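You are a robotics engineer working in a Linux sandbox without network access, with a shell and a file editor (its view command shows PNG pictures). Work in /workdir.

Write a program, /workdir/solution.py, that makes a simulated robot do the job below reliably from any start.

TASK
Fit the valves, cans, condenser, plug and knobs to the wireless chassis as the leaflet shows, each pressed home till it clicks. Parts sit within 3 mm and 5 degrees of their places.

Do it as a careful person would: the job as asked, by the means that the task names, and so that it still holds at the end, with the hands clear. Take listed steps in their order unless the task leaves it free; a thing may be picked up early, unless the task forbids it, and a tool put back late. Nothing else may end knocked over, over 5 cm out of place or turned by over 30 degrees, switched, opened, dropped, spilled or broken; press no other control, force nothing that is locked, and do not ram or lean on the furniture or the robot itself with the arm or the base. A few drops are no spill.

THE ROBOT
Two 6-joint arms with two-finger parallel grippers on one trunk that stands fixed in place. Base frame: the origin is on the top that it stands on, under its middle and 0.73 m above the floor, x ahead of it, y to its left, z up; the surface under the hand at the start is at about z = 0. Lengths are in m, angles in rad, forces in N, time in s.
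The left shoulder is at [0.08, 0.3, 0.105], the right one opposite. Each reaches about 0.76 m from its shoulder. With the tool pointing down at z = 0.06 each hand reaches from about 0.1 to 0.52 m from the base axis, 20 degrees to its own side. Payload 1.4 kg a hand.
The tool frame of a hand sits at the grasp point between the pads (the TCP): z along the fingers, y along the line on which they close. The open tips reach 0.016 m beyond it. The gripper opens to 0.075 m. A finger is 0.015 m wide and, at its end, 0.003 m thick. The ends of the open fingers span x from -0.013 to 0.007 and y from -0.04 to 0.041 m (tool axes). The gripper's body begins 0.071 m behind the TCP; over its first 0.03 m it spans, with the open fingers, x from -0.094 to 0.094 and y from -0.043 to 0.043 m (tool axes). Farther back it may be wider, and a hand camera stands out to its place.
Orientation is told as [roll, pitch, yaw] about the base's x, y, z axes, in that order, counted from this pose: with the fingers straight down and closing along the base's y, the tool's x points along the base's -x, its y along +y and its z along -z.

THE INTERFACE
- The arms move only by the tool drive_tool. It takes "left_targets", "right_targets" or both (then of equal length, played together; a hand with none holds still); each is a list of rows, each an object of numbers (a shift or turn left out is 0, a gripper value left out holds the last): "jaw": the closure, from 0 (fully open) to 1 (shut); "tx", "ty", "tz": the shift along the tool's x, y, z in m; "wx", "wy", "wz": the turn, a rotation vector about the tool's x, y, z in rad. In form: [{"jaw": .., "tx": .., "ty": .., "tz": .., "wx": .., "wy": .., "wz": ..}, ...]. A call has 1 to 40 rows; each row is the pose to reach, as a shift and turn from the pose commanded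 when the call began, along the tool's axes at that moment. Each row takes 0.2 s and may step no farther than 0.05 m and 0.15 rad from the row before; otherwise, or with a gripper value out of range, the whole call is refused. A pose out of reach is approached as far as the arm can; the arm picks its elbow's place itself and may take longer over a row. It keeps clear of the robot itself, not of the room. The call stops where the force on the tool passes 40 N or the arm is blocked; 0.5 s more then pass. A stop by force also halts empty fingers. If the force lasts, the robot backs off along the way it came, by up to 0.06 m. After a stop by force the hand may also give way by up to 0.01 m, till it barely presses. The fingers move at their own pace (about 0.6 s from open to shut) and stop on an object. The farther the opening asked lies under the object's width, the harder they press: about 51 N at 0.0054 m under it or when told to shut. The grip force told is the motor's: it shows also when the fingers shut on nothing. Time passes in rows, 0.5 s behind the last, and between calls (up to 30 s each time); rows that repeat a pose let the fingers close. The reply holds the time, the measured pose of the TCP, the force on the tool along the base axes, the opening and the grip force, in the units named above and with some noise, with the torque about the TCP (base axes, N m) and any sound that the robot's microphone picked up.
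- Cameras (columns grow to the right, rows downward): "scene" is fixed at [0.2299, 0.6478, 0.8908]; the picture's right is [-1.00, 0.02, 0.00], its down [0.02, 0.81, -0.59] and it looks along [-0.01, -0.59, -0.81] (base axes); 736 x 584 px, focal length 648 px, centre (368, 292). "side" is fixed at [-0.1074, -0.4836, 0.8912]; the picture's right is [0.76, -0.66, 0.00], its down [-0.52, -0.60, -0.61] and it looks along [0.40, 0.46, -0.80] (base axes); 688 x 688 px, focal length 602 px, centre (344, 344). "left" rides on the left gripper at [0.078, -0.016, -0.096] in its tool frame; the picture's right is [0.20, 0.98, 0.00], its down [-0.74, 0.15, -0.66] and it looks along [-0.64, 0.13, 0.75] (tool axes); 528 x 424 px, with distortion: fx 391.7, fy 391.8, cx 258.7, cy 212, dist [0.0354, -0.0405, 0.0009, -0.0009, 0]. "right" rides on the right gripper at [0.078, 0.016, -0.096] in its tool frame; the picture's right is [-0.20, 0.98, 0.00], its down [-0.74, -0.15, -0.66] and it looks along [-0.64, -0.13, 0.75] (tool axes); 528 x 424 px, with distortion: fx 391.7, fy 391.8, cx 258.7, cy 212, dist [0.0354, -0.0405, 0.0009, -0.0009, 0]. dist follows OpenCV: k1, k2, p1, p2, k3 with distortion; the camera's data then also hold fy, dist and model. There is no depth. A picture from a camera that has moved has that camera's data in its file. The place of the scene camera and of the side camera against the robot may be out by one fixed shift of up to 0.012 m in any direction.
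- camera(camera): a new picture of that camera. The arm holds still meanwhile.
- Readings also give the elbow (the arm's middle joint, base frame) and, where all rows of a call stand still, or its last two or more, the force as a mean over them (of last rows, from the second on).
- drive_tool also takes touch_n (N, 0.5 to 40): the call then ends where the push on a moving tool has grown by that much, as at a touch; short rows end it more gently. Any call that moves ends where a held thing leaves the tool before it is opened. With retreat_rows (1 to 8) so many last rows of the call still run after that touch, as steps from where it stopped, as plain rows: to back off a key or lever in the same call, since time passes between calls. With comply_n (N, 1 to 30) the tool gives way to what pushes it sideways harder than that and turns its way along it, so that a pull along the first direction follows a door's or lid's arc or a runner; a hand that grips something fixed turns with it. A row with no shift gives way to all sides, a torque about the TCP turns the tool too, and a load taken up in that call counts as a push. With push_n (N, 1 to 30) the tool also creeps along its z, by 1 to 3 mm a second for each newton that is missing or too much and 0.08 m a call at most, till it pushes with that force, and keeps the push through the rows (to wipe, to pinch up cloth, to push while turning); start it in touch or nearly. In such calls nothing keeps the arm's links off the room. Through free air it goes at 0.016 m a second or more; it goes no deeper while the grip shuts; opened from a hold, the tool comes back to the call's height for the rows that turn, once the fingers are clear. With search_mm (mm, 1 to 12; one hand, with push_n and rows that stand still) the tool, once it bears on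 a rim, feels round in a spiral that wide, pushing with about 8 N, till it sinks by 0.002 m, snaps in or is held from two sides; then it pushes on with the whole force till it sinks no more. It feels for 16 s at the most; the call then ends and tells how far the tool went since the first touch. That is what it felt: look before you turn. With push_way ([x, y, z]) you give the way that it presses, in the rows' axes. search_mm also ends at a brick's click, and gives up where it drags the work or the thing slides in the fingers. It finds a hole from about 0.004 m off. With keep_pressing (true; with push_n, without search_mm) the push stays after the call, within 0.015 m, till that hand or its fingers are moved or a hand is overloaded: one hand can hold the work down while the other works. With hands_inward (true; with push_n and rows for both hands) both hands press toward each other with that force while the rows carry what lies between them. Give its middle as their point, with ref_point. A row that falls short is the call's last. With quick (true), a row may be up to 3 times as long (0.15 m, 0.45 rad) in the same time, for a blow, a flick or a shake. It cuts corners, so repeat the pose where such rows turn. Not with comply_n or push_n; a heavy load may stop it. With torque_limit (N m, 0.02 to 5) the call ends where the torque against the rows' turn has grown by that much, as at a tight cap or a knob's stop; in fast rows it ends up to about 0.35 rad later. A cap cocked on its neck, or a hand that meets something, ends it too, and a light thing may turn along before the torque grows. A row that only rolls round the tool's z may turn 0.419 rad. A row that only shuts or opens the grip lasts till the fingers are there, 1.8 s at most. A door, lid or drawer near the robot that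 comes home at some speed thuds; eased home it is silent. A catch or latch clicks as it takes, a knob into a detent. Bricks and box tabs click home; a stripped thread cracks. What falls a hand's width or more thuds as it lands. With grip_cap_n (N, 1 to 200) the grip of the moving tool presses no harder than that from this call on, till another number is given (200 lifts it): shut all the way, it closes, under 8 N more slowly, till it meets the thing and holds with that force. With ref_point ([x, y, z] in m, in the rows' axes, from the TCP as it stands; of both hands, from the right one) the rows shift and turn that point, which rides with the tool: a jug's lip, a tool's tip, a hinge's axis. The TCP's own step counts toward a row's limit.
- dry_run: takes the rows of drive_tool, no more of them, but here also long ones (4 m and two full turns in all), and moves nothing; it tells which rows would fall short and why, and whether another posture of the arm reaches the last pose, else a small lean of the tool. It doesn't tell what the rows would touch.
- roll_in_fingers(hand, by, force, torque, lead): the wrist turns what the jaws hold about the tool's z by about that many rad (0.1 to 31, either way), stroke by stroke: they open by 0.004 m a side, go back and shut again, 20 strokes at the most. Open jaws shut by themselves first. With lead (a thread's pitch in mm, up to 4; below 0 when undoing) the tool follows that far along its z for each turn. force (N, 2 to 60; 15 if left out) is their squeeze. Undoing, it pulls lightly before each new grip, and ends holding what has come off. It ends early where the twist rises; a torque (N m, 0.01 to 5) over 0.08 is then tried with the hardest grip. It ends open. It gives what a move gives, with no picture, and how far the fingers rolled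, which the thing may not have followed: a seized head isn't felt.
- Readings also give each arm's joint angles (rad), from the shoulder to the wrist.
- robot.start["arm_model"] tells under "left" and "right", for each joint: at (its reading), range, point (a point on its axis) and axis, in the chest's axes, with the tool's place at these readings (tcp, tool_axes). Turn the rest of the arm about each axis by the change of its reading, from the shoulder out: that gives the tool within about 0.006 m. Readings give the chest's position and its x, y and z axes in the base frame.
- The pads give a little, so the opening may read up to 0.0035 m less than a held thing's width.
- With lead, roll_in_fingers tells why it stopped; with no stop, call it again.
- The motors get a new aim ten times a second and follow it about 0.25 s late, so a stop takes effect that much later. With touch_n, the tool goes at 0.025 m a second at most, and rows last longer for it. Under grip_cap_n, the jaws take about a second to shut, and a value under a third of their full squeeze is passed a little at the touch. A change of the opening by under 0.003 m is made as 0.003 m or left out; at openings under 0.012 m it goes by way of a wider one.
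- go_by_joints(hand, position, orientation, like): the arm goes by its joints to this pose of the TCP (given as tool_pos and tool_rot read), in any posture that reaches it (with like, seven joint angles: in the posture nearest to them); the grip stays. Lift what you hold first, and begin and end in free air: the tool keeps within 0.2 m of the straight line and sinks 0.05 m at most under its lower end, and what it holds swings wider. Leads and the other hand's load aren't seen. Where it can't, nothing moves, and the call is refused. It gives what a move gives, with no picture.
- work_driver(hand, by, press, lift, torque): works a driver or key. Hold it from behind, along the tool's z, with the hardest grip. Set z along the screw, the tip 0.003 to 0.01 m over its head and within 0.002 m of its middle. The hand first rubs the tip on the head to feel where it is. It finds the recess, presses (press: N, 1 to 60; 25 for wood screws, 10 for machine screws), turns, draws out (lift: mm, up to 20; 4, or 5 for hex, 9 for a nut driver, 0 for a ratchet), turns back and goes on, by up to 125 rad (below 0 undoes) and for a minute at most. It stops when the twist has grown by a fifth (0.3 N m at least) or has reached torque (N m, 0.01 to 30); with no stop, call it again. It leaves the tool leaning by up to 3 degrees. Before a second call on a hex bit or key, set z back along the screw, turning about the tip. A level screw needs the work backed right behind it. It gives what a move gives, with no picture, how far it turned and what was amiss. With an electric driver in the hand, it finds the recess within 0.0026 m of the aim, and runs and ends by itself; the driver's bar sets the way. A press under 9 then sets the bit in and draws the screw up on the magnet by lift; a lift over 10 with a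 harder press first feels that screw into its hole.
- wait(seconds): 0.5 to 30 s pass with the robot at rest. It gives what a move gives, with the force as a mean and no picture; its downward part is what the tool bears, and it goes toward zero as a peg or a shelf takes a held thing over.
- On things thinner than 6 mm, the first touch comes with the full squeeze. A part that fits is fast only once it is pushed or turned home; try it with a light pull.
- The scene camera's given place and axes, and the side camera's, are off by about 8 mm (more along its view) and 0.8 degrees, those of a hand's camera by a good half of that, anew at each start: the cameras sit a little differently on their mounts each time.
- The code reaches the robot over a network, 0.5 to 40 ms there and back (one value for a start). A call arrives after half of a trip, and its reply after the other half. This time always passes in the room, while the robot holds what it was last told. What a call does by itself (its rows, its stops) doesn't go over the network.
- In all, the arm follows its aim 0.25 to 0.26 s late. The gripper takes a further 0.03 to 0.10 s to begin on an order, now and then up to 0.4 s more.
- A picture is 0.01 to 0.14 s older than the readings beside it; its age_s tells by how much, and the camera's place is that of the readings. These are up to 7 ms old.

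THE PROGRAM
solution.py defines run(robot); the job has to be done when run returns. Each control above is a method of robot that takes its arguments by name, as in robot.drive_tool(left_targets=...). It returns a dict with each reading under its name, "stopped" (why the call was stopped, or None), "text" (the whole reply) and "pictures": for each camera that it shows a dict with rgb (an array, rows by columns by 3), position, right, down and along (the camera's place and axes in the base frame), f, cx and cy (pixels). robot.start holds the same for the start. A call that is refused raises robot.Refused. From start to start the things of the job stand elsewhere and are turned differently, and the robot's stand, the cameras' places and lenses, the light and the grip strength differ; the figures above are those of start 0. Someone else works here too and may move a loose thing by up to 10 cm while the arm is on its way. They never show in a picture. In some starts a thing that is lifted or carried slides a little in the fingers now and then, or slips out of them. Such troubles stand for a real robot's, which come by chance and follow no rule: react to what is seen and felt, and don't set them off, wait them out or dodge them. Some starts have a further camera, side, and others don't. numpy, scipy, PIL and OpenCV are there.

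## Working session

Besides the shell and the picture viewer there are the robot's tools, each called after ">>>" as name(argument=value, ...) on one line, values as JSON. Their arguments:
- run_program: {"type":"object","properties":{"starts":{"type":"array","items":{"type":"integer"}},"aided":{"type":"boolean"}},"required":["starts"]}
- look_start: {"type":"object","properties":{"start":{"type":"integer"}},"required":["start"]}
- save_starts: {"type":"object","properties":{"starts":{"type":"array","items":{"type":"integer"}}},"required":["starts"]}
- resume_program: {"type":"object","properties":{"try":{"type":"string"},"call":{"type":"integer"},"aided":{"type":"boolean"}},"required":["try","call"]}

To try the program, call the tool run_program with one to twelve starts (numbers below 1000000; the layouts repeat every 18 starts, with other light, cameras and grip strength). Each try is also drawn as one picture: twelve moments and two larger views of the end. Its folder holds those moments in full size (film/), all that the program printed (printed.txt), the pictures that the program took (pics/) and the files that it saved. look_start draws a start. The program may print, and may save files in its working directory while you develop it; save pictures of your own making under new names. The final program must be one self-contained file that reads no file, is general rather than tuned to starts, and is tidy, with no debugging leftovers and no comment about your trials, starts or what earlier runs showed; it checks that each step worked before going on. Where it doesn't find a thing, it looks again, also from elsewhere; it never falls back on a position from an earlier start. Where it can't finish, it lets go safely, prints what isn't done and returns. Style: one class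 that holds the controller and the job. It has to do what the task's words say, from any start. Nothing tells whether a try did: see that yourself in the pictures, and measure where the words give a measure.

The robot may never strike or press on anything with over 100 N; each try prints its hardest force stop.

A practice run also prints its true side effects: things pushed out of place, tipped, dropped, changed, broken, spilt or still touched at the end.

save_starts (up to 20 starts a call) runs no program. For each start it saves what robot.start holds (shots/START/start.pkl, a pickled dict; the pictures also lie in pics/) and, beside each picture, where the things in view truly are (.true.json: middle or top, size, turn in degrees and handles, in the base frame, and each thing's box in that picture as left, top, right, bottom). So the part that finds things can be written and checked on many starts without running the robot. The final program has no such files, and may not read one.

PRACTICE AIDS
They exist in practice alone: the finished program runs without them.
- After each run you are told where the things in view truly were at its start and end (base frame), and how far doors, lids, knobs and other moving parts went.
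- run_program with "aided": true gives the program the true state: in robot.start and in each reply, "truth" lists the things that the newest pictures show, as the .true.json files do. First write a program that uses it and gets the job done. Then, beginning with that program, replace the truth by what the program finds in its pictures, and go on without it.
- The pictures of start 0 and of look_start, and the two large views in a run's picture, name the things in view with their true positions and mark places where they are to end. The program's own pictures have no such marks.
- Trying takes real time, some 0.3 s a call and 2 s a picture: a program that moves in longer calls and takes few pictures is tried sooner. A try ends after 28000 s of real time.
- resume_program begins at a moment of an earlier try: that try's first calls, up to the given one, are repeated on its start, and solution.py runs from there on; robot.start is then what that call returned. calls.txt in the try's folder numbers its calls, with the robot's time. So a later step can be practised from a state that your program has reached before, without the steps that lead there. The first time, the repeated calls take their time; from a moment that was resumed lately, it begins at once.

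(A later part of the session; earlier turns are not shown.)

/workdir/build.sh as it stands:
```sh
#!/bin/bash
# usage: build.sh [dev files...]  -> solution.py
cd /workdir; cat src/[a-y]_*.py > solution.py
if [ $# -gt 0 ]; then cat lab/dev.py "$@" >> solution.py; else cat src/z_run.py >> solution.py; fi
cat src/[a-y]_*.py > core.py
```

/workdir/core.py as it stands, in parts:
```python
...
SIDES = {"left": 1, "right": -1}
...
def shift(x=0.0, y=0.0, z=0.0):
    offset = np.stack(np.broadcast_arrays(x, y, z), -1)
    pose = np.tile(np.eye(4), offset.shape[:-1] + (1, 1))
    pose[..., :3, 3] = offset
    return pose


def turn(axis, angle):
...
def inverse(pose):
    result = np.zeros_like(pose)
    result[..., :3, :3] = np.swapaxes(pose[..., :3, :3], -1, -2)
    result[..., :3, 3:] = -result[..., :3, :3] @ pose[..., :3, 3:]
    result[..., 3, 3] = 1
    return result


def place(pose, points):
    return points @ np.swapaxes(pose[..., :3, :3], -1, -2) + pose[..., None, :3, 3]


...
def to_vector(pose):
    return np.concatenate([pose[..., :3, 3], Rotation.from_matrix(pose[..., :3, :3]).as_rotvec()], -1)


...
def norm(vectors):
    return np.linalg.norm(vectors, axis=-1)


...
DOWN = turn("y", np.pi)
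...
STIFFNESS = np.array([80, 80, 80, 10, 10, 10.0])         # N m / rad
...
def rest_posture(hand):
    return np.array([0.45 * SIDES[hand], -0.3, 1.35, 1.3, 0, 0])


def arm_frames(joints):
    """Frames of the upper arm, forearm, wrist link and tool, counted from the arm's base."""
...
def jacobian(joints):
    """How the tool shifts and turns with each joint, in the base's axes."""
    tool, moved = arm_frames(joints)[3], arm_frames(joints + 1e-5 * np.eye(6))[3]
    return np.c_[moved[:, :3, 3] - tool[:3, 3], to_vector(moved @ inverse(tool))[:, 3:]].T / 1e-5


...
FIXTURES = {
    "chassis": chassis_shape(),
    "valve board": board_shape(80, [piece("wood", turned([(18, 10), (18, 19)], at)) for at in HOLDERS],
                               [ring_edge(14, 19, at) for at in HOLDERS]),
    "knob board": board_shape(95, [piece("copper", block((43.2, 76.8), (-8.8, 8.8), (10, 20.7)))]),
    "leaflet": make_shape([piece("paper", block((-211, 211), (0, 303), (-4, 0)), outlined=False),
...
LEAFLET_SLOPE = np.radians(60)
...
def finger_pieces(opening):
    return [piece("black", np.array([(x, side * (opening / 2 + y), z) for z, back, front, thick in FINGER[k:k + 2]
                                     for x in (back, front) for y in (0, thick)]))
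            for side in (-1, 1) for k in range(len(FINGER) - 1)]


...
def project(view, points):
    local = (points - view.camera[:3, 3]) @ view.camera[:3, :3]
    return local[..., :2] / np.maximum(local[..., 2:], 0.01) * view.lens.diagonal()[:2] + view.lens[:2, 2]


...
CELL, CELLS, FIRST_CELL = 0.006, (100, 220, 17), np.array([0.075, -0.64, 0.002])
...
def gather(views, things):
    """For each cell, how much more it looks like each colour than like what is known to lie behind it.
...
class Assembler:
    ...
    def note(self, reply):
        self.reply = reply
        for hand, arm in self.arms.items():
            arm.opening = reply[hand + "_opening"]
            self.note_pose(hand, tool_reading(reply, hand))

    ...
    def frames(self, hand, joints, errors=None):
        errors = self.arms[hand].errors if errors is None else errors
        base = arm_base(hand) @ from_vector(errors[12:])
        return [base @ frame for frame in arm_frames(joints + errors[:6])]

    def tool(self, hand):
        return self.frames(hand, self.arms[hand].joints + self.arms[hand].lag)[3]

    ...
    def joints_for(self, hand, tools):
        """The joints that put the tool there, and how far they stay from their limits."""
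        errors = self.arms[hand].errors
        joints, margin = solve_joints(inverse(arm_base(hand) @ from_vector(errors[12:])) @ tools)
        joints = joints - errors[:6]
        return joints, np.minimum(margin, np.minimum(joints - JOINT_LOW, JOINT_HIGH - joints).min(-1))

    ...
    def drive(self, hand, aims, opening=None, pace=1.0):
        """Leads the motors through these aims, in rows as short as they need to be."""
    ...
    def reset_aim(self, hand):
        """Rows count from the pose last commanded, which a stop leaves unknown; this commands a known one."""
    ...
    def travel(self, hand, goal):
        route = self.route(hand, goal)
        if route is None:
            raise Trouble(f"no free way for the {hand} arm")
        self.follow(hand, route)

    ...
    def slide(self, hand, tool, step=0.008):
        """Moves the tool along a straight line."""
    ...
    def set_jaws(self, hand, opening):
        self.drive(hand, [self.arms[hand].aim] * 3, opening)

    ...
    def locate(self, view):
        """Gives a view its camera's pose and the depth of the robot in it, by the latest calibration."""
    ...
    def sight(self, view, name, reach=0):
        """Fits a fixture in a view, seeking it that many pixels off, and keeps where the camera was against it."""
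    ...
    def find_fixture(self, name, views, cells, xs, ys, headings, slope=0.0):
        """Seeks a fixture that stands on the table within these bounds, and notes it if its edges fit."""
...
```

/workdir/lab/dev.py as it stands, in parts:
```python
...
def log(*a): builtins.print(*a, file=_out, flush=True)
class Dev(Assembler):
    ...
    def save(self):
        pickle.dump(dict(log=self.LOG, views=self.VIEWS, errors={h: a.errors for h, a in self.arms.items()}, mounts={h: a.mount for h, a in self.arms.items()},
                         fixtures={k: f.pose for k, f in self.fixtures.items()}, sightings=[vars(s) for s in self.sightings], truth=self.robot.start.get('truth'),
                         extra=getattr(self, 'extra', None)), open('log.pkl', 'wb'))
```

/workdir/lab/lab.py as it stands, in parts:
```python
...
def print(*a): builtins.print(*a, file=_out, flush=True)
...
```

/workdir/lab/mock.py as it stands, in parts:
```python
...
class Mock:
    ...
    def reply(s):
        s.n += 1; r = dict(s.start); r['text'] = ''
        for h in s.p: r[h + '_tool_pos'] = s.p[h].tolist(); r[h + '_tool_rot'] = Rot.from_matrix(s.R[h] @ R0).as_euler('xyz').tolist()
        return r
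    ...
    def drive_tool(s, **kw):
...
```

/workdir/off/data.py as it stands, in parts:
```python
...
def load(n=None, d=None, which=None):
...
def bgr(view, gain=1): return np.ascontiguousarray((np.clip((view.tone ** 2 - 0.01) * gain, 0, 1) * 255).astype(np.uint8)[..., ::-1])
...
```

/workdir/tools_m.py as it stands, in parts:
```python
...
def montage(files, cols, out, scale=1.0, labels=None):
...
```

```bash
cd /workdir; cat > lab/t6.py <<'E'
def run(robot):
    S = Dev(robot); S.extra = []
    try:
        for hand in SIDES:
            S.reset_aim(hand); S.slide(hand, shift(-0.03, 0, 0.06) @ S.tool(hand) @ turn('y', -0.25), 0.02)
        for hand in SIDES: S.travel(hand, rest_posture(hand))
        S.clutter = np.full(CELLS, 1.0); S.fixtures['chassis'] = Record(shape=FIXTURES['chassis'], pose=shift(.33, .005) @ turn('z', -np.pi / 2), hand=None)
        S.fixtures['leaflet'] = Record(shape=FIXTURES['leaflet'], pose=shift(.489, -.012, .004) @ turn('z', -np.pi / 2) @ turn('x', LEAFLET_SLOPE), hand=None)
        hand = 'right'; arm = S.arms[hand]; arm.errors = np.array([ 0.0006, -0.0013,  0.0038,  0.0482, -0.0016,  0.0191,  0.0066,  0.0035, -0.0043, -0.0036, -0.0028, -0.0024,  0.0125, -0.0016, -0.0048, -0.0078, -0.0108,  0.0003])
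        for lean, side, builtin in ((0.65, 0, 0), (0.2, 0.5, 0), (0.65, 0, 1), (0.1, 0, 0)):
            p = np.array([0.394, -0.1025, 0.08]); az = np.arctan2(p[1] - 0.3 * SIDES[hand], p[0] - 0.06)
            T = shift(*p) @ turn('z', az) @ turn('y', -lean) @ turn('x', side) @ DOWN @ shift(z=-0.015)
            log(hand, lean, side, builtin, S.joints_for(hand, T))
            S.set_jaws(hand, 0); S.travel(hand, S.joints_for(hand, shift(z=0.04) @ T)[0]); S.slide(hand, shift(z=-0.004) @ T)
            try:
                for f in (4, 8, 12, 15, 18, 21, 24, 27, 30, 33, 36)[:11 * (1 - builtin)]:
                    lever = S.tool(hand)[:3, 2] * 0.015; F = np.array([0, 0, -f]); d = jacobian(arm.joints).T @ np.r_[F, np.cross(lever, F)] / STIFFNESS
                    aim = arm.joints + d; log(f, 'want', (d * 1000).round(), (to_vector(inverse(arm_frames(arm.joints)[3]) @ arm_frames(aim)[3]) * 1000).round())
                    S.drive(hand, [(arm.aim + aim) / 2, aim, aim, aim])
                    log('    got', ((arm.aim - arm.joints) * 1000).round(), S.reply[hand + '_force'], (S.tool(hand)[:3, 3] * 1000).round(1))
                    if norm(S.tool(hand)[:2, 3] - T[:2, 3]) > 0.02: break
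                if builtin:
                    for f in (15, 25, 30):
                        S.note(robot.drive_tool(right_targets=[{}] * 20, push_n=f, push_way=(-S.tool(hand)[2, :3]).tolist(), keep_pressing=True))
                        log('  push', f, S.reply['text'][:60], S.reply[hand + '_force'], (S.tool(hand)[:3, 3] * 1000).round(1), [l for l in S.reply['text'].split('\n') if not l.startswith(('left', 'right', 'chest'))])
                    S.reset_aim(hand)
                else: S.drive(hand, [arm.joints], pace=0.4)
            except Trouble as e: log('trouble', e)
            S.slide(hand, shift(z=0.04) @ S.tool(hand))
    finally: S.save()
E
./build.sh lab/t6.py; python3 lab/mock.py 2>&1 | tail -5; grep right /tmp/mock/out.txt | cut -c1-200
```

```text
ok 41 calls
right 0.65 0 0 (array([ 0.5483, -0.0204,  2.0511,  0.4155,  0.0022,  0.0004]), np.float64(0.732348222393878))
right 0.2 0.5 0 (array([ 0.326 ,  0.4829,  1.4001,  1.1316,  0.5418, -0.2538]), np.float64(0.35616044949000014))
right 0.65 0 1 (array([ 0.5483, -0.0204,  2.0511,  0.4155,  0.0022,  0.0004]), np.float64(0.732348222393878))
right 0.1 0 0 (array([ 0.5441,  0.4989,  1.293 ,  1.2042,  0.0127, -0.007 ]), np.float64(0.28358990386887917))
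```

>>> run_program(starts=[0], aided=false)

```text
start 0: the program ran to its end; ended at 103 s after 61 calls; force stops 0; side effects: none; picture: runs/019_start0/film.png
truly, at the start (base frame, m): wireless chassis middle [0.33, 0.005, 0.04], turned -90.0 degrees; red valve middle [0.143, 0.346, 0.016], turned 139.0 degrees; gold valve middle [0.366, 0.211, 0.027], turned 35.0 degrees; grey valve middle [0.429, 0.383, 0.015], turned 86.0 degrees; slim glass valve middle [0.286, 0.193, 0.024], turned 128.0 degrees; fat glass valve middle [0.327, 0.369, 0.02], turned 83.0 degrees; screening can middle [0.413, -0.188, 0.029], turned 137.0 degrees; screening can middle [0.563, -0.345, 0.019], turned 152.0 degrees; blue condenser middle [0.415, -0.337, 0.04], turned -90.0 degrees; brown knob middle [0.263, -0.352, 0.02], turned 45.0 degrees; cream knob middle [0.303, -0.2, 0.02], turned -92.0 degrees; brown knob middle [0.243, -0.27, 0.02], turned -9.0 degrees; black voltage plug middle [0.342, -0.284, 0.017], turned -73.0 degrees; valve board middle [0.34, 0.27, 0.01], turned -90.0 degrees; knob board middle [0.34, -0.275, 0.011], turned -90.0 degrees; checked cloth middle [0.33, 0.477, 0.022], its own corners [[0.297, 0.388, 0.001], [0.413, 0.452, 0.001], [0.427, 0.48, 0.001], [0.192, 0.529, 0.001]], 28% lying open
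truly, at the end (base frame, m): wireless chassis middle [0.33, 0.005, 0.04], turned -90.0 degrees; red valve middle [0.143, 0.346, 0.016], turned 139.0 degrees; gold valve middle [0.366, 0.211, 0.027], turned 35.0 degrees; grey valve middle [0.429, 0.383, 0.015], turned 86.0 degrees; slim glass valve middle [0.286, 0.193, 0.024], turned 128.0 degrees; fat glass valve middle [0.327, 0.369, 0.02], turned 83.0 degrees; screening can middle [0.413, -0.188, 0.029], turned 137.0 degrees; screening can middle [0.563, -0.345, 0.019], turned 152.0 degrees; blue condenser middle [0.415, -0.337, 0.04], turned -90.0 degrees; brown knob middle [0.263, -0.352, 0.02], turned 45.0 degrees; cream knob middle [0.303, -0.2, 0.02], turned -92.0 degrees; brown knob middle [0.243, -0.27, 0.02], turned -9.0 degrees; black voltage plug middle [0.342, -0.284, 0.017], turned -73.0 degrees; knob board middle [0.34, -0.275, 0.011], turned -90.0 degrees; wireless leaflet middle [0.583, 0.061, 0.133], turned -94.0 degrees; checked cloth middle [0.33, 0.477, 0.022], its own corners [[0.297, 0.388, 0.001], [0.413, 0.452, 0.001], [0.427, 0.48, 0.001], [0.192, 0.529, 0.001]], 28% lying open
```

```bash
cd /workdir
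cut -c1-330 runs/019_start0/out.txt
```

```text
right 0.65 0 0 (array([ 0.5483, -0.0204,  2.0511,  0.4155,  0.0022,  0.0004]), np.float64(0.732348222393878))
4 want [-0. 18. 19. 52. -0.  0.] [25. -0.  4.  0. 90.  0.]
    got [ 0. 19. 18. 56. -2.  0.] [0.0, 1.7, 4.0] [ 385.5 -107.2   94.9]
8 want [ -0.  37.  38. 105.  -0.  -0.] [ 50.  -0.   5.   0. 180.   1.]
    got [ -1.  36.  36. 105.  -1.  -1.] [1.4, 1.3, 8.7] [ 384.8 -107.1   93.9]
12 want [ -0.  55.  57. 157.  -1.  -0.] [ 74.  -0.   5.   1. 269.   1.]
    got [ -2.  54.  55. 151.  -2.  -1.] [1.6, 0.6, 12.0] [ 383.5 -107.7   92.4]
15 want [ -0.  69.  70. 193.  -1.  -0.] [ 91.  -0.   4.   2. 332.   2.]
    got [  0.  68.  71. 189.  -3.   0.] [-0.6, 0.2, 13.5] [ 382.9 -107.8   92. ]
18 want [  0.  82.  84. 230.  -2.  -0.] [108.  -0.   1.   2. 397.   2.]
    got [ -1.  82.  80. 232.  -1.  -1.] [-0.4, -0.2, 17.6] [ 381.7 -108.1   90.3]
21 want [ -0.  96.  98. 267.  -2.  -0.] [124.  -1.  -2.   3. 461.   2.]
    got [ -3.  86.  91. 268.  -2.  -2.] [-0.1, 0.4, 19.3] [ 380.  -108.9   84.6]
24 want [ -0. 109. 111. 296.  -2.  -1.] [138.  -1.  -5.   4. 516.   2.]
    got [  2. 109. 110. 294.  -7.   2.] [1.7, 0.0, 24.5] [ 379.3 -108.4   84.2]
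27 want [ -0. 122. 124. 332.  -4.  -1.] [153.  -1. -10.   5. 578.   5.]
    got [ -0. 121. 122. 333.  -5.  -1.] [2.3, 1.2, 26.8] [ 378.9 -108.4   83.2]
30 want [ -0. 136. 138. 367.  -5.  -1.] [167.  -1. -16.   6. 641.   5.]
    got [  0. 136. 137. 366.  -7.  -1.] [1.0, 2.6, 29.6] [ 378.3 -108.4   82.7]
33 want [  0. 149. 151. 402.  -7.  -1.] [181.  -1. -22.   7. 703.   7.]
  !! 31.1 ['stops so far: 1', 'stopped in row 4 (right hand): the arm was blocked (hand on something outside); the commanded pose is now the measured one']
trouble stopped in row 4 (right hand): the arm was blocked (hand on something outside); the commanded pose is now the measured one
right 0.2 0.5 0 (array([ 0.326 ,  0.4829,  1.4001,  1.1316,  0.5418, -0.2538]), np.float64(0.35616044949000014))
4 want [ -0.  18.  12.  -6. -34.  -9.] [  5. -10.   7.  28.  28.   4.]
    got [  2.  17.  13.  -9. -34.  -8.] [0.8, -0.5, 3.5] [ 392.6 -110.    94.8]
8 want [  0.  36.  24. -13. -69. -17.] [ 11. -19.  14.  56.  57.   6.]
    got [ -1.  36.  22. -11. -63. -16.] [0.4, 0.8, 6.8] [ 392.2 -110.2   94.2]
12 want [   0.   54.   35.  -19. -102.  -25.] [ 17. -28.  21.  82.  86.   8.]
    got [   1.   51.   36.  -20. -100.  -24.] [-1.9, 0.4, 10.9] [ 392.4 -110.8   93.4]
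15 want [   0.   67.   44.  -25. -127.  -32.] [ 21. -35.  25. 101. 108.   9.]
    got [   1.   68.   39.  -21. -127.  -32.] [0.3, 0.8, 14.5] [ 392.2 -111.3   92.5]
18 want [   0.   80.   53.  -30. -152.  -38.] [ 26. -42.  30. 121. 130.   9.]
    got [  -2.   79.   54.  -31. -150.  -37.] [1.2, 0.3, 17.5] [ 392.4 -111.7   92.1]
21 want [  -0.   94.   62.  -36. -177.  -44.] [ 31. -48.  34. 140. 152.   9.]
    got [   0.   91.   63.  -35. -177.  -44.] [0.5, 0.9, 19.9] [ 393.  -111.7   91.4]
24 want [  -0.  107.   70.  -41. -202.  -51.] [ 36. -55.  39. 159. 175.   9.]
    got [   1.  107.   64.  -42. -200.  -50.] [0.8, 1.5, 24.3] [ 391.6 -112.7   89.9]
27 want [  -0.  120.   78.  -51. -227.  -57.] [ 40. -62.  43. 178. 193.   5.]
    got [   1.  119.   76.  -49. -226.  -58.] [0.1, 0.9, 26.0] [ 391.6 -113.1   89. ]
30 want [  -0.  133.   87.  -58. -252.  -63.] [ 45. -68.  46. 198. 215.   4.]
    got [  -1.  128.   84.  -54. -250.  -64.] [0.6, 0.5, 28.5] [ 391.4 -113.1   86.1]
33 want [   0.  147.   95.  -68. -276.  -70.] [ 49. -74.  50. 217. 233.  -0.]
    got [  -1.  143.   94.  -68. -275.  -69.] [1.2, 0.3, 31.4] [ 391.1 -113.    84.6]
36 want [  -0.  160.  103.  -78. -301.  -76.] [ 53. -81.  54. 236. 252.  -4.]
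    got [   0.  157.  105.  -79. -300.  -76.] [2.0, 0.7, 36.0] [ 391.  -113.2   83.8]
right 0.65 0 1 (array([ 0.5483, -0.0204,  2.0511,  0.4155,  0.0022,  0.0004]), np.float64(0.732348222393878))
  push 15 time_s: 67.4
left_tool_pos: [0.2976, 0.4171, 0.3372]
left_to [-5.9, -4.1, 15.6] [404.2 -97.8  92.5] ['time_s: 67.4', 'stops so far: 1']
  push 25 time_s: 71.9
left_tool_pos: [0.2976, 0.4171, 0.3372]
left_to [0.5, -2.8, 27.4] [437.7 -83.7  57.2] ['time_s: 71.9', 'stops so far: 1']
  push 30 time_s: 76.4
left_tool_pos: [0.2976, 0.4171, 0.3372]
left_to [1.2, -3.3, 32.1] [437.1 -82.8  56.8] ['time_s: 76.4', 'stops so far: 1']
right 0.1 0 0 (array([ 0.5441,  0.4989,  1.293 ,  1.2042,  0.0127, -0.007 ]), np.float64(0.28358990386887917))
4 want [-0. 18. 12. -4. -1. -0.] [ 4. -0.  9.  1. 27.  0.]
    got [ 1. 20. 10. -3. -1. -1.] [3.2, 0.2, 6.8] [ 390.4 -107.5   95.4]
8 want [-0. 37. 24. -8. -2. -0.] [ 7. -1. 18.  1. 53.  0.]
    got [ 1. 35. 24. -7. -1. -1.] [-0.7, -1.1, 7.4] [ 390.7 -108.    94.8]
12 want [  0.  55.  36. -12.  -2.  -1.] [11. -1. 27.  2. 79.  0.]
    got [ -0.  54.  36. -12.  -2.   1.] [2.2, 2.1, 13.0] [ 390.6 -107.9   94.3]
15 want [  0.  69.  45. -16.  -3.  -1.] [14. -1. 34.  2. 98.  0.]
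    got [  0.  69.  43. -14.  -3.  -2.] [3.9, 0.9, 17.2] [ 390.7 -108.1   93.8]
18 want [  0.  83.  54. -19.  -3.  -1.] [ 17.  -1.  41.   3. 118.   0.]
    got [  0.  81.  54. -19.  -3.  -1.] [2.0, 1.2, 17.8] [ 390.6 -108.3   93.4]
21 want [ -0.  96.  63. -23.  -4.  -1.] [ 21.  -1.  47.   3. 137.   0.]
    got [ -1.  94.  64. -23.  -4.  -0.] [-2.3, -1.0, 19.5] [ 390.4 -107.8   92.6]
24 want [ -0. 110.  72. -28.  -4.  -1.] [ 24.  -1.  54.   4. 155.   0.]
    got [ -1. 110.  70. -26.  -4.  -2.] [-2.2, -1.1, 22.3] [ 390.2 -107.5   92.1]
27 want [  0. 124.  81. -31.  -5.  -1.] [ 27.  -2.  60.   4. 174.   0.]
    got [  0. 123.  76. -32.  -5.  -1.] [-0.1, -0.3, 25.5] [ 389.  -108.3   90.5]
30 want [ -0. 137.  90. -40.  -6.  -2.] [ 29.  -2.  66.   5. 187.   0.]
    got [  0. 129.  86. -37.  -8.  -0.] [-0.9, -0.2, 27.5] [ 388.8 -108.2   87. ]
33 want [ -0. 151.  98. -51.  -7.  -2.] [ 31.  -2.  73.   6. 198.   0.]
    got [ -1. 151.  92. -45.  -7.  -3.] [-2.0, -1.5, 30.7] [ 388.6 -108.    85.5]
36 want [ -0. 164. 107. -55.  -8.  -2.] [ 35.  -2.  79.   7. 215.   0.]
    got [ -2. 163. 107. -55.  -6.  -4.] [2.4, 0.6, 36.6] [ 388.4 -107.6   85.2]
```

```bash
cd /workdir; cat off/c1.py off/c2.py | head -70; cat tools_m.py
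```

```text
from data import *
for n in map(int,sys.argv[1:]):
    S,V=load(n); P=ground(n,S); S.parts=P
    for k in ('valve board','knob board'):
        p=S.fixtures[k].pose; S.fixtures[k].pose=shift(*p[:2,3])@turn('z',np.arctan2(p[1,0],p[0,0]))
    for it in range(2):
        S.sightings=[]
        for v in V:
            for k in S.fixtures: S.sight(v,k)
        S.calibrate()
        for v in V: S.locate(v)
        for p in P: p.pose=S.fit_part(V,p.shape,p.pose,S.things(but=[p])).pose
    print(n,[sum(s.name==k for s in S.sightings) for k in S.fixtures],S.arms['left'].errors[:6].round(3),flush=True)
    pickle.dump(dict(s=[vars(s) for s in S.sightings],e={h:a.errors for h,a in S.arms.items()},m={h:a.mount for h,a in S.arms.items()},f={k:f.pose for k,f in S.fixtures.items()},p=[(p.name,p.pose,1) for p in P]),open(f'/workdir/tmp/cal{n}.pkl','wb'))
from data import *
D=[pickle.load(open(f'/workdir/tmp/cal{n}.pkl','rb')) for n in range(18)]
# linearised model comparison, leave-one-view-out
def frames(h,q,e,mount):
    # e: 6 offsets, 6 mount, 6 base, 4 sag, 5 scale, 4 lengths, 6 axis tilts
    up,fo,wr,tl=arm_frames(q); sh=up[...,:3,3]; el=fo[...,:3,3]; w=(fo@shift(z=FOREARM))[...,:3,3]; g=(tl@shift(-.03,0,-.1))[...,:3,3]; r=lambda p:np.hypot(p[...,0],p[...,1])
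    q=q+e[:6]; q[...,1]+=e[18]*(r(g)+.6*r(el)-.032)/.4; q[...,2]+=e[19]*(r(g)-r(el))/.25; q[...,3]+=e[20]*(r(g)-r(w))/.1
    q[...,4]+=e[21]*np.sin(q[...,4])
    q=q+e[22:28]*(q-[0,0,1.7,1.2,0,0])
    s,sd,elb,pi,ya,ro=np.moveaxis(q,-1,0)
    up=turn('z',s)@shift(SHOULDER[0],0,SHOULDER[1])@turn('x',e[32]+e[38]*r(g)/.4*0)@turn('y',sd); fo=up@shift(z=UPPER_ARM+e[28])@turn('x',e[33])@turn('z',e[34])@turn('y',elb-FOREARM_BEND)
    wr=fo@shift(z=FOREARM+e[29])@turn('x',e[35])@turn('z',e[36])@turn('y',pi+FOREARM_BEND)@shift(e[31],0,WRIST_LINK+e[30])@turn('z',e[37]); tl=wr@turn('x',-ya)@turn('y',e[38])@turn('z',ro)@WRIST_TO_TCP
    return arm_base(h)@from_vector(e[12:18])@tl@mount@from_vector(e[6:12])@SIGHTING_POINT
N=39; sysm=[]
for d in D:
    names=list(d['f']); rows=[]
    for hi,h in enumerate(SIDES):
        ss=[s for s in d['s'] if s['hand']==h]; q=np.array([s['joints'] for s in ss]); e0=np.r_[d['e'][h],np.zeros(N-18)]
        seen=np.array([s['seen'] for s in ss]); F=np.array([d['f'][s['name']] for s in ss]); W=np.array([s['weight'] for s in ss])
        f=lambda e,M=np.eye(4): to_vector(inverse(F@M@seen)@frames(h,q.copy(),e,d['m'][h]))
        r0=f(e0); J=np.stack([(f(e0+1e-5*np.eye(N)[k])-r0)/1e-5 for k in range(N)],-1); JF=np.stack([(f(e0,M)-r0)/1e-5 for M in (shift(1e-5),shift(0,1e-5),turn('z',1e-5))],-1)
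        for s,r,j,jf,w in zip(ss,r0,J,JF,W):
            A=np.zeros((6,2*N+9)); A[:,hi*N:hi*N+N]=j; k=names.index(s['name']); A[:,2*N+3*k:2*N+3*k+3]=jf; rows.append((A,r-j@e0,w,(h,tuple(s['joints'])),s['name']))
    sysm.append(rows)
def test(label,spread,mean=np.zeros(N)):
    E=[];res=[];chi=[]
    for rows in sysm:
        P=np.diag(1/np.r_[spread,spread,[.1]*9]**2); x0=np.r_[mean,mean,np.zeros(9)]; rw=np.ones(len(rows))
        for it in range(3):
            H=[k*(w@A).T@(w@A) for k,(A,r,w,*_) in zip(rw,rows)]; g=[-k*(w@A).T@(w@r) for k,(A,r,w,*_) in zip(rw,rows)]; x=np.linalg.solve(P+sum(H),P@x0+sum(g))
            rw=np.array([1/np.sqrt(1+((w@(r+A@x))**2).sum()/12) for A,r,w,*_ in rows])
        E+=[x[:N],x[N:2*N]]
        for i,(A,r,w,key,name) in enumerate(rows):
            o=[j for j,t in enumerate(rows) if t[3]!=key]; y=np.linalg.solve(P+sum(H[j] for j in o),P@x0+sum(g[j] for j in o)); chi.append(((w@(r+A@y))**2).sum())
            if name=='chassis' and np.linalg.eigvalsh(w.T@w)[0]>1e5: res.append(r+A@y)
    print(label,'chi med/mean',np.median(chi).round(1),np.minimum(chi,60).mean().round(1),(1.48*np.median(np.abs(res),0)*1000).round(2)); return np.array(E)
base=np.r_[ERROR_SPREAD,np.full(N-18,1e-6)]
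E=test('base',base); print((E.mean(0)[:18]*1000).round(1),(E.std(0)[:18]*1000).round(1),sep='\n')
for label,sl,v in (('sag',slice(18,22),.02),('scale',slice(22,28),.01),('len',slice(28,32),.003),('axes',slice(32,39),.005)):
    s=base.copy(); s[sl]=v; E=test(label,s); print('    ',(E.mean(0)[sl]*1000).round(1),(E.std(0)[sl]*1000).round(1))
s=np.r_[ERROR_SPREAD,[.02]*4,[.01]*6,[.003]*4,[.005]*7]; E=test('all',s); print((E.mean(0)*1000).round(1),(E.std(0)*1000).round(1),sep='\n')
import cv2, numpy as np, sys, os
def montage(files, cols, out, scale=1.0, labels=None):
    ims=[]
    for i,f in enumerate(files):
        im=cv2.imread(f) if isinstance(f,str) else f.copy()
        if scale!=1: im=cv2.resize(im,None,fx=scale,fy=scale,interpolation=cv2.INTER_AREA if scale<1 else cv2.INTER_CUBIC)
        if labels: cv2.putText(im,str(labels[i]),(4,18),cv2.FONT_HERSHEY_SIMPLEX,0.6,(0,255,255),2)
        ims.append(im)
    h=max(i.shape[0] for i in ims); w=max(i.shape[1] for i in ims)
    rows=(len(ims)+cols-1)//cols
    M=np.zeros((rows*h,cols*w,3),np.uint8)
    for k,im in enumerate(ims):
        M[(k//cols)*h:(k//cols)*h+im.shape[0],(k%cols)*w:(k%cols)*w+im.shape[1]]=im
    cv2.imwrite(out,M)
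```

```bash
cd /workdir/off; export OMP_NUM_THREADS=1; cat > g1.py <<'E'
from data import *
import time
ims=[]
for n in range(18):
    S,V=load(n,which=[0,1,19,20]); G=pickle.load(open(f'/workdir/tmp/cal{n}.pkl','rb'))['f']['chassis']
    if n in (0,5,9):
      for v in (V[0],V[2]):
        T=S.frames(v.hand,v.postures[v.hand][0])[3]; im=cv2.resize(bgr(v,2.0),None,fx=2,fy=2,interpolation=cv2.INTER_CUBIC)
        for e in finger_pieces(v.postures[v.hand][1]):
            px=(project(v,place(T,e.corners))+.5)*2-.5; cv2.polylines(im,[cv2.convexHull(np.int32(px))],True,(0,255,0))
        ims.append(im[380:760])
    out=[]
    for v in V:
        for a in S.arms.values(): a.errors=np.zeros(18)
        S.fixtures={}; S.sightings=[]; S.locate(v); t0=time.time()
        ok=S.find_fixture('chassis',[v],gather([v],[]),(0.18,0.45),(-0.2,0.25),(-np.pi,np.pi)); f=S.fixtures.get('chassis')
        if ok: d=to_vector(inverse(G)@f.pose); s=S.sight(v,'chassis',50); out.append((v.hand[0],round(float(f.match),2),round(1000*norm(d[:2])),round(np.degrees(d[5])),s and round(float(s.match),2)))
        else: out.append(None)
    print(n,out,round(time.time()-t0,1),flush=True)
montage(ims,2,'/workdir/tmp/m.png',0.75)
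E
python3 g1.py
```

```text
0 [('l', 0.99, 3, 1, 0.99), ('l', 0.99, 9, 1, 0.99), ('r', 0.98, 18, 1, 0.98), ('r', 0.96, 21, 1, 0.96)] 1.3
1 [('l', 1.0, 12, -3, 1.0), ('l', 0.98, 24, -3, 0.98), ('r', 1.0, 17, -1, 1.0), ('r', 0.99, 13, -1, 0.99)] 1.2
2 [('l', 0.99, 5, 3, 0.99), ('l', 0.98, 6, 2, 0.98), ('r', 0.99, 15, -2, 0.99), None] 1.3
3 [('l', 1.0, 9, -2, 1.0), ('l', 0.98, 22, -1, 0.97), ('r', 0.99, 12, -2, 0.99), None] 1.1
4 [('l', 0.99, 26, 3, 0.99), ('l', 0.98, 35, 4, 0.98), ('r', 0.97, 15, 1, 0.97), ('r', 0.97, 22, 2, 0.97)] 1.2
5 [('l', 0.99, 10, 1, 0.99), ('l', 0.98, 11, 3, 0.98), ('r', 0.98, 22, -3, 0.98), ('r', 0.96, 16, -2, 0.96)] 1.2
6 [('l', 1.0, 25, 0, 1.0), ('l', 1.0, 25, 0, 1.0), None, None] 1.2
7 [('l', 0.99, 11, 0, 0.99), ('l', 0.99, 19, 0, 0.99), ('r', 0.97, 25, 2, 0.97), ('r', 0.97, 11, 2, 0.98)] 1.3
8 [('l', 0.98, 12, 0, 0.98), ('l', 0.96, 20, 0, 0.96), ('r', 1.0, 7, 1, 1.0), None] 1.3
9 [('l', 1.0, 8, 2, 1.0), ('l', 0.98, 20, 2, 0.98), ('r', 0.98, 16, 0, 0.98), ('r', 0.99, 23, -1, 0.99)] 1.5
10 [('l', 1.0, 29, 2, 1.0), None, ('r', 0.99, 16, 1, 0.99), ('r', 0.98, 20, 1, 0.98)] 1.4
11 [('l', 0.98, 19, 1, 0.98), ('l', 1.0, 10, 3, 0.99), None, ('r', 1.0, 8, 0, 1.0)] 1.4
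12 [None, None, ('r', 0.97, 29, 1, 0.97), ('r', 0.96, 29, 2, 0.96)] 1.5
13 [('l', 0.97, 25, 1, 0.97), ('l', 0.94, 33, 1, 0.94), ('r', 0.99, 28, 4, 0.99), ('r', 0.98, 27, 5, 0.98)] 1.5
14 [('l', 0.99, 3, -1, 0.99), ('l', 0.97, 9, 0, 0.97), ('r', 0.98, 16, 4, 0.98), ('r', 0.97, 9, 5, 0.97)] 1.4
15 [('l', 0.98, 9, -2, 0.98), None, ('r', 0.99, 13, 0, 0.99), ('r', 1.0, 18, 0, 1.0)] 1.4
16 [('l', 0.97, 12, -2, 0.97), None, ('r', 1.0, 13, 0, 1.0), ('r', 0.98, 23, 0, 0.98)] 1.6
17 [('l', 0.99, 11, 4, 0.99), ('l', 0.97, 18, 4, 0.97), ('r', 0.96, 15, 4, 0.96), ('r', 0.97, 9, 4, 0.97)] 1.4
```

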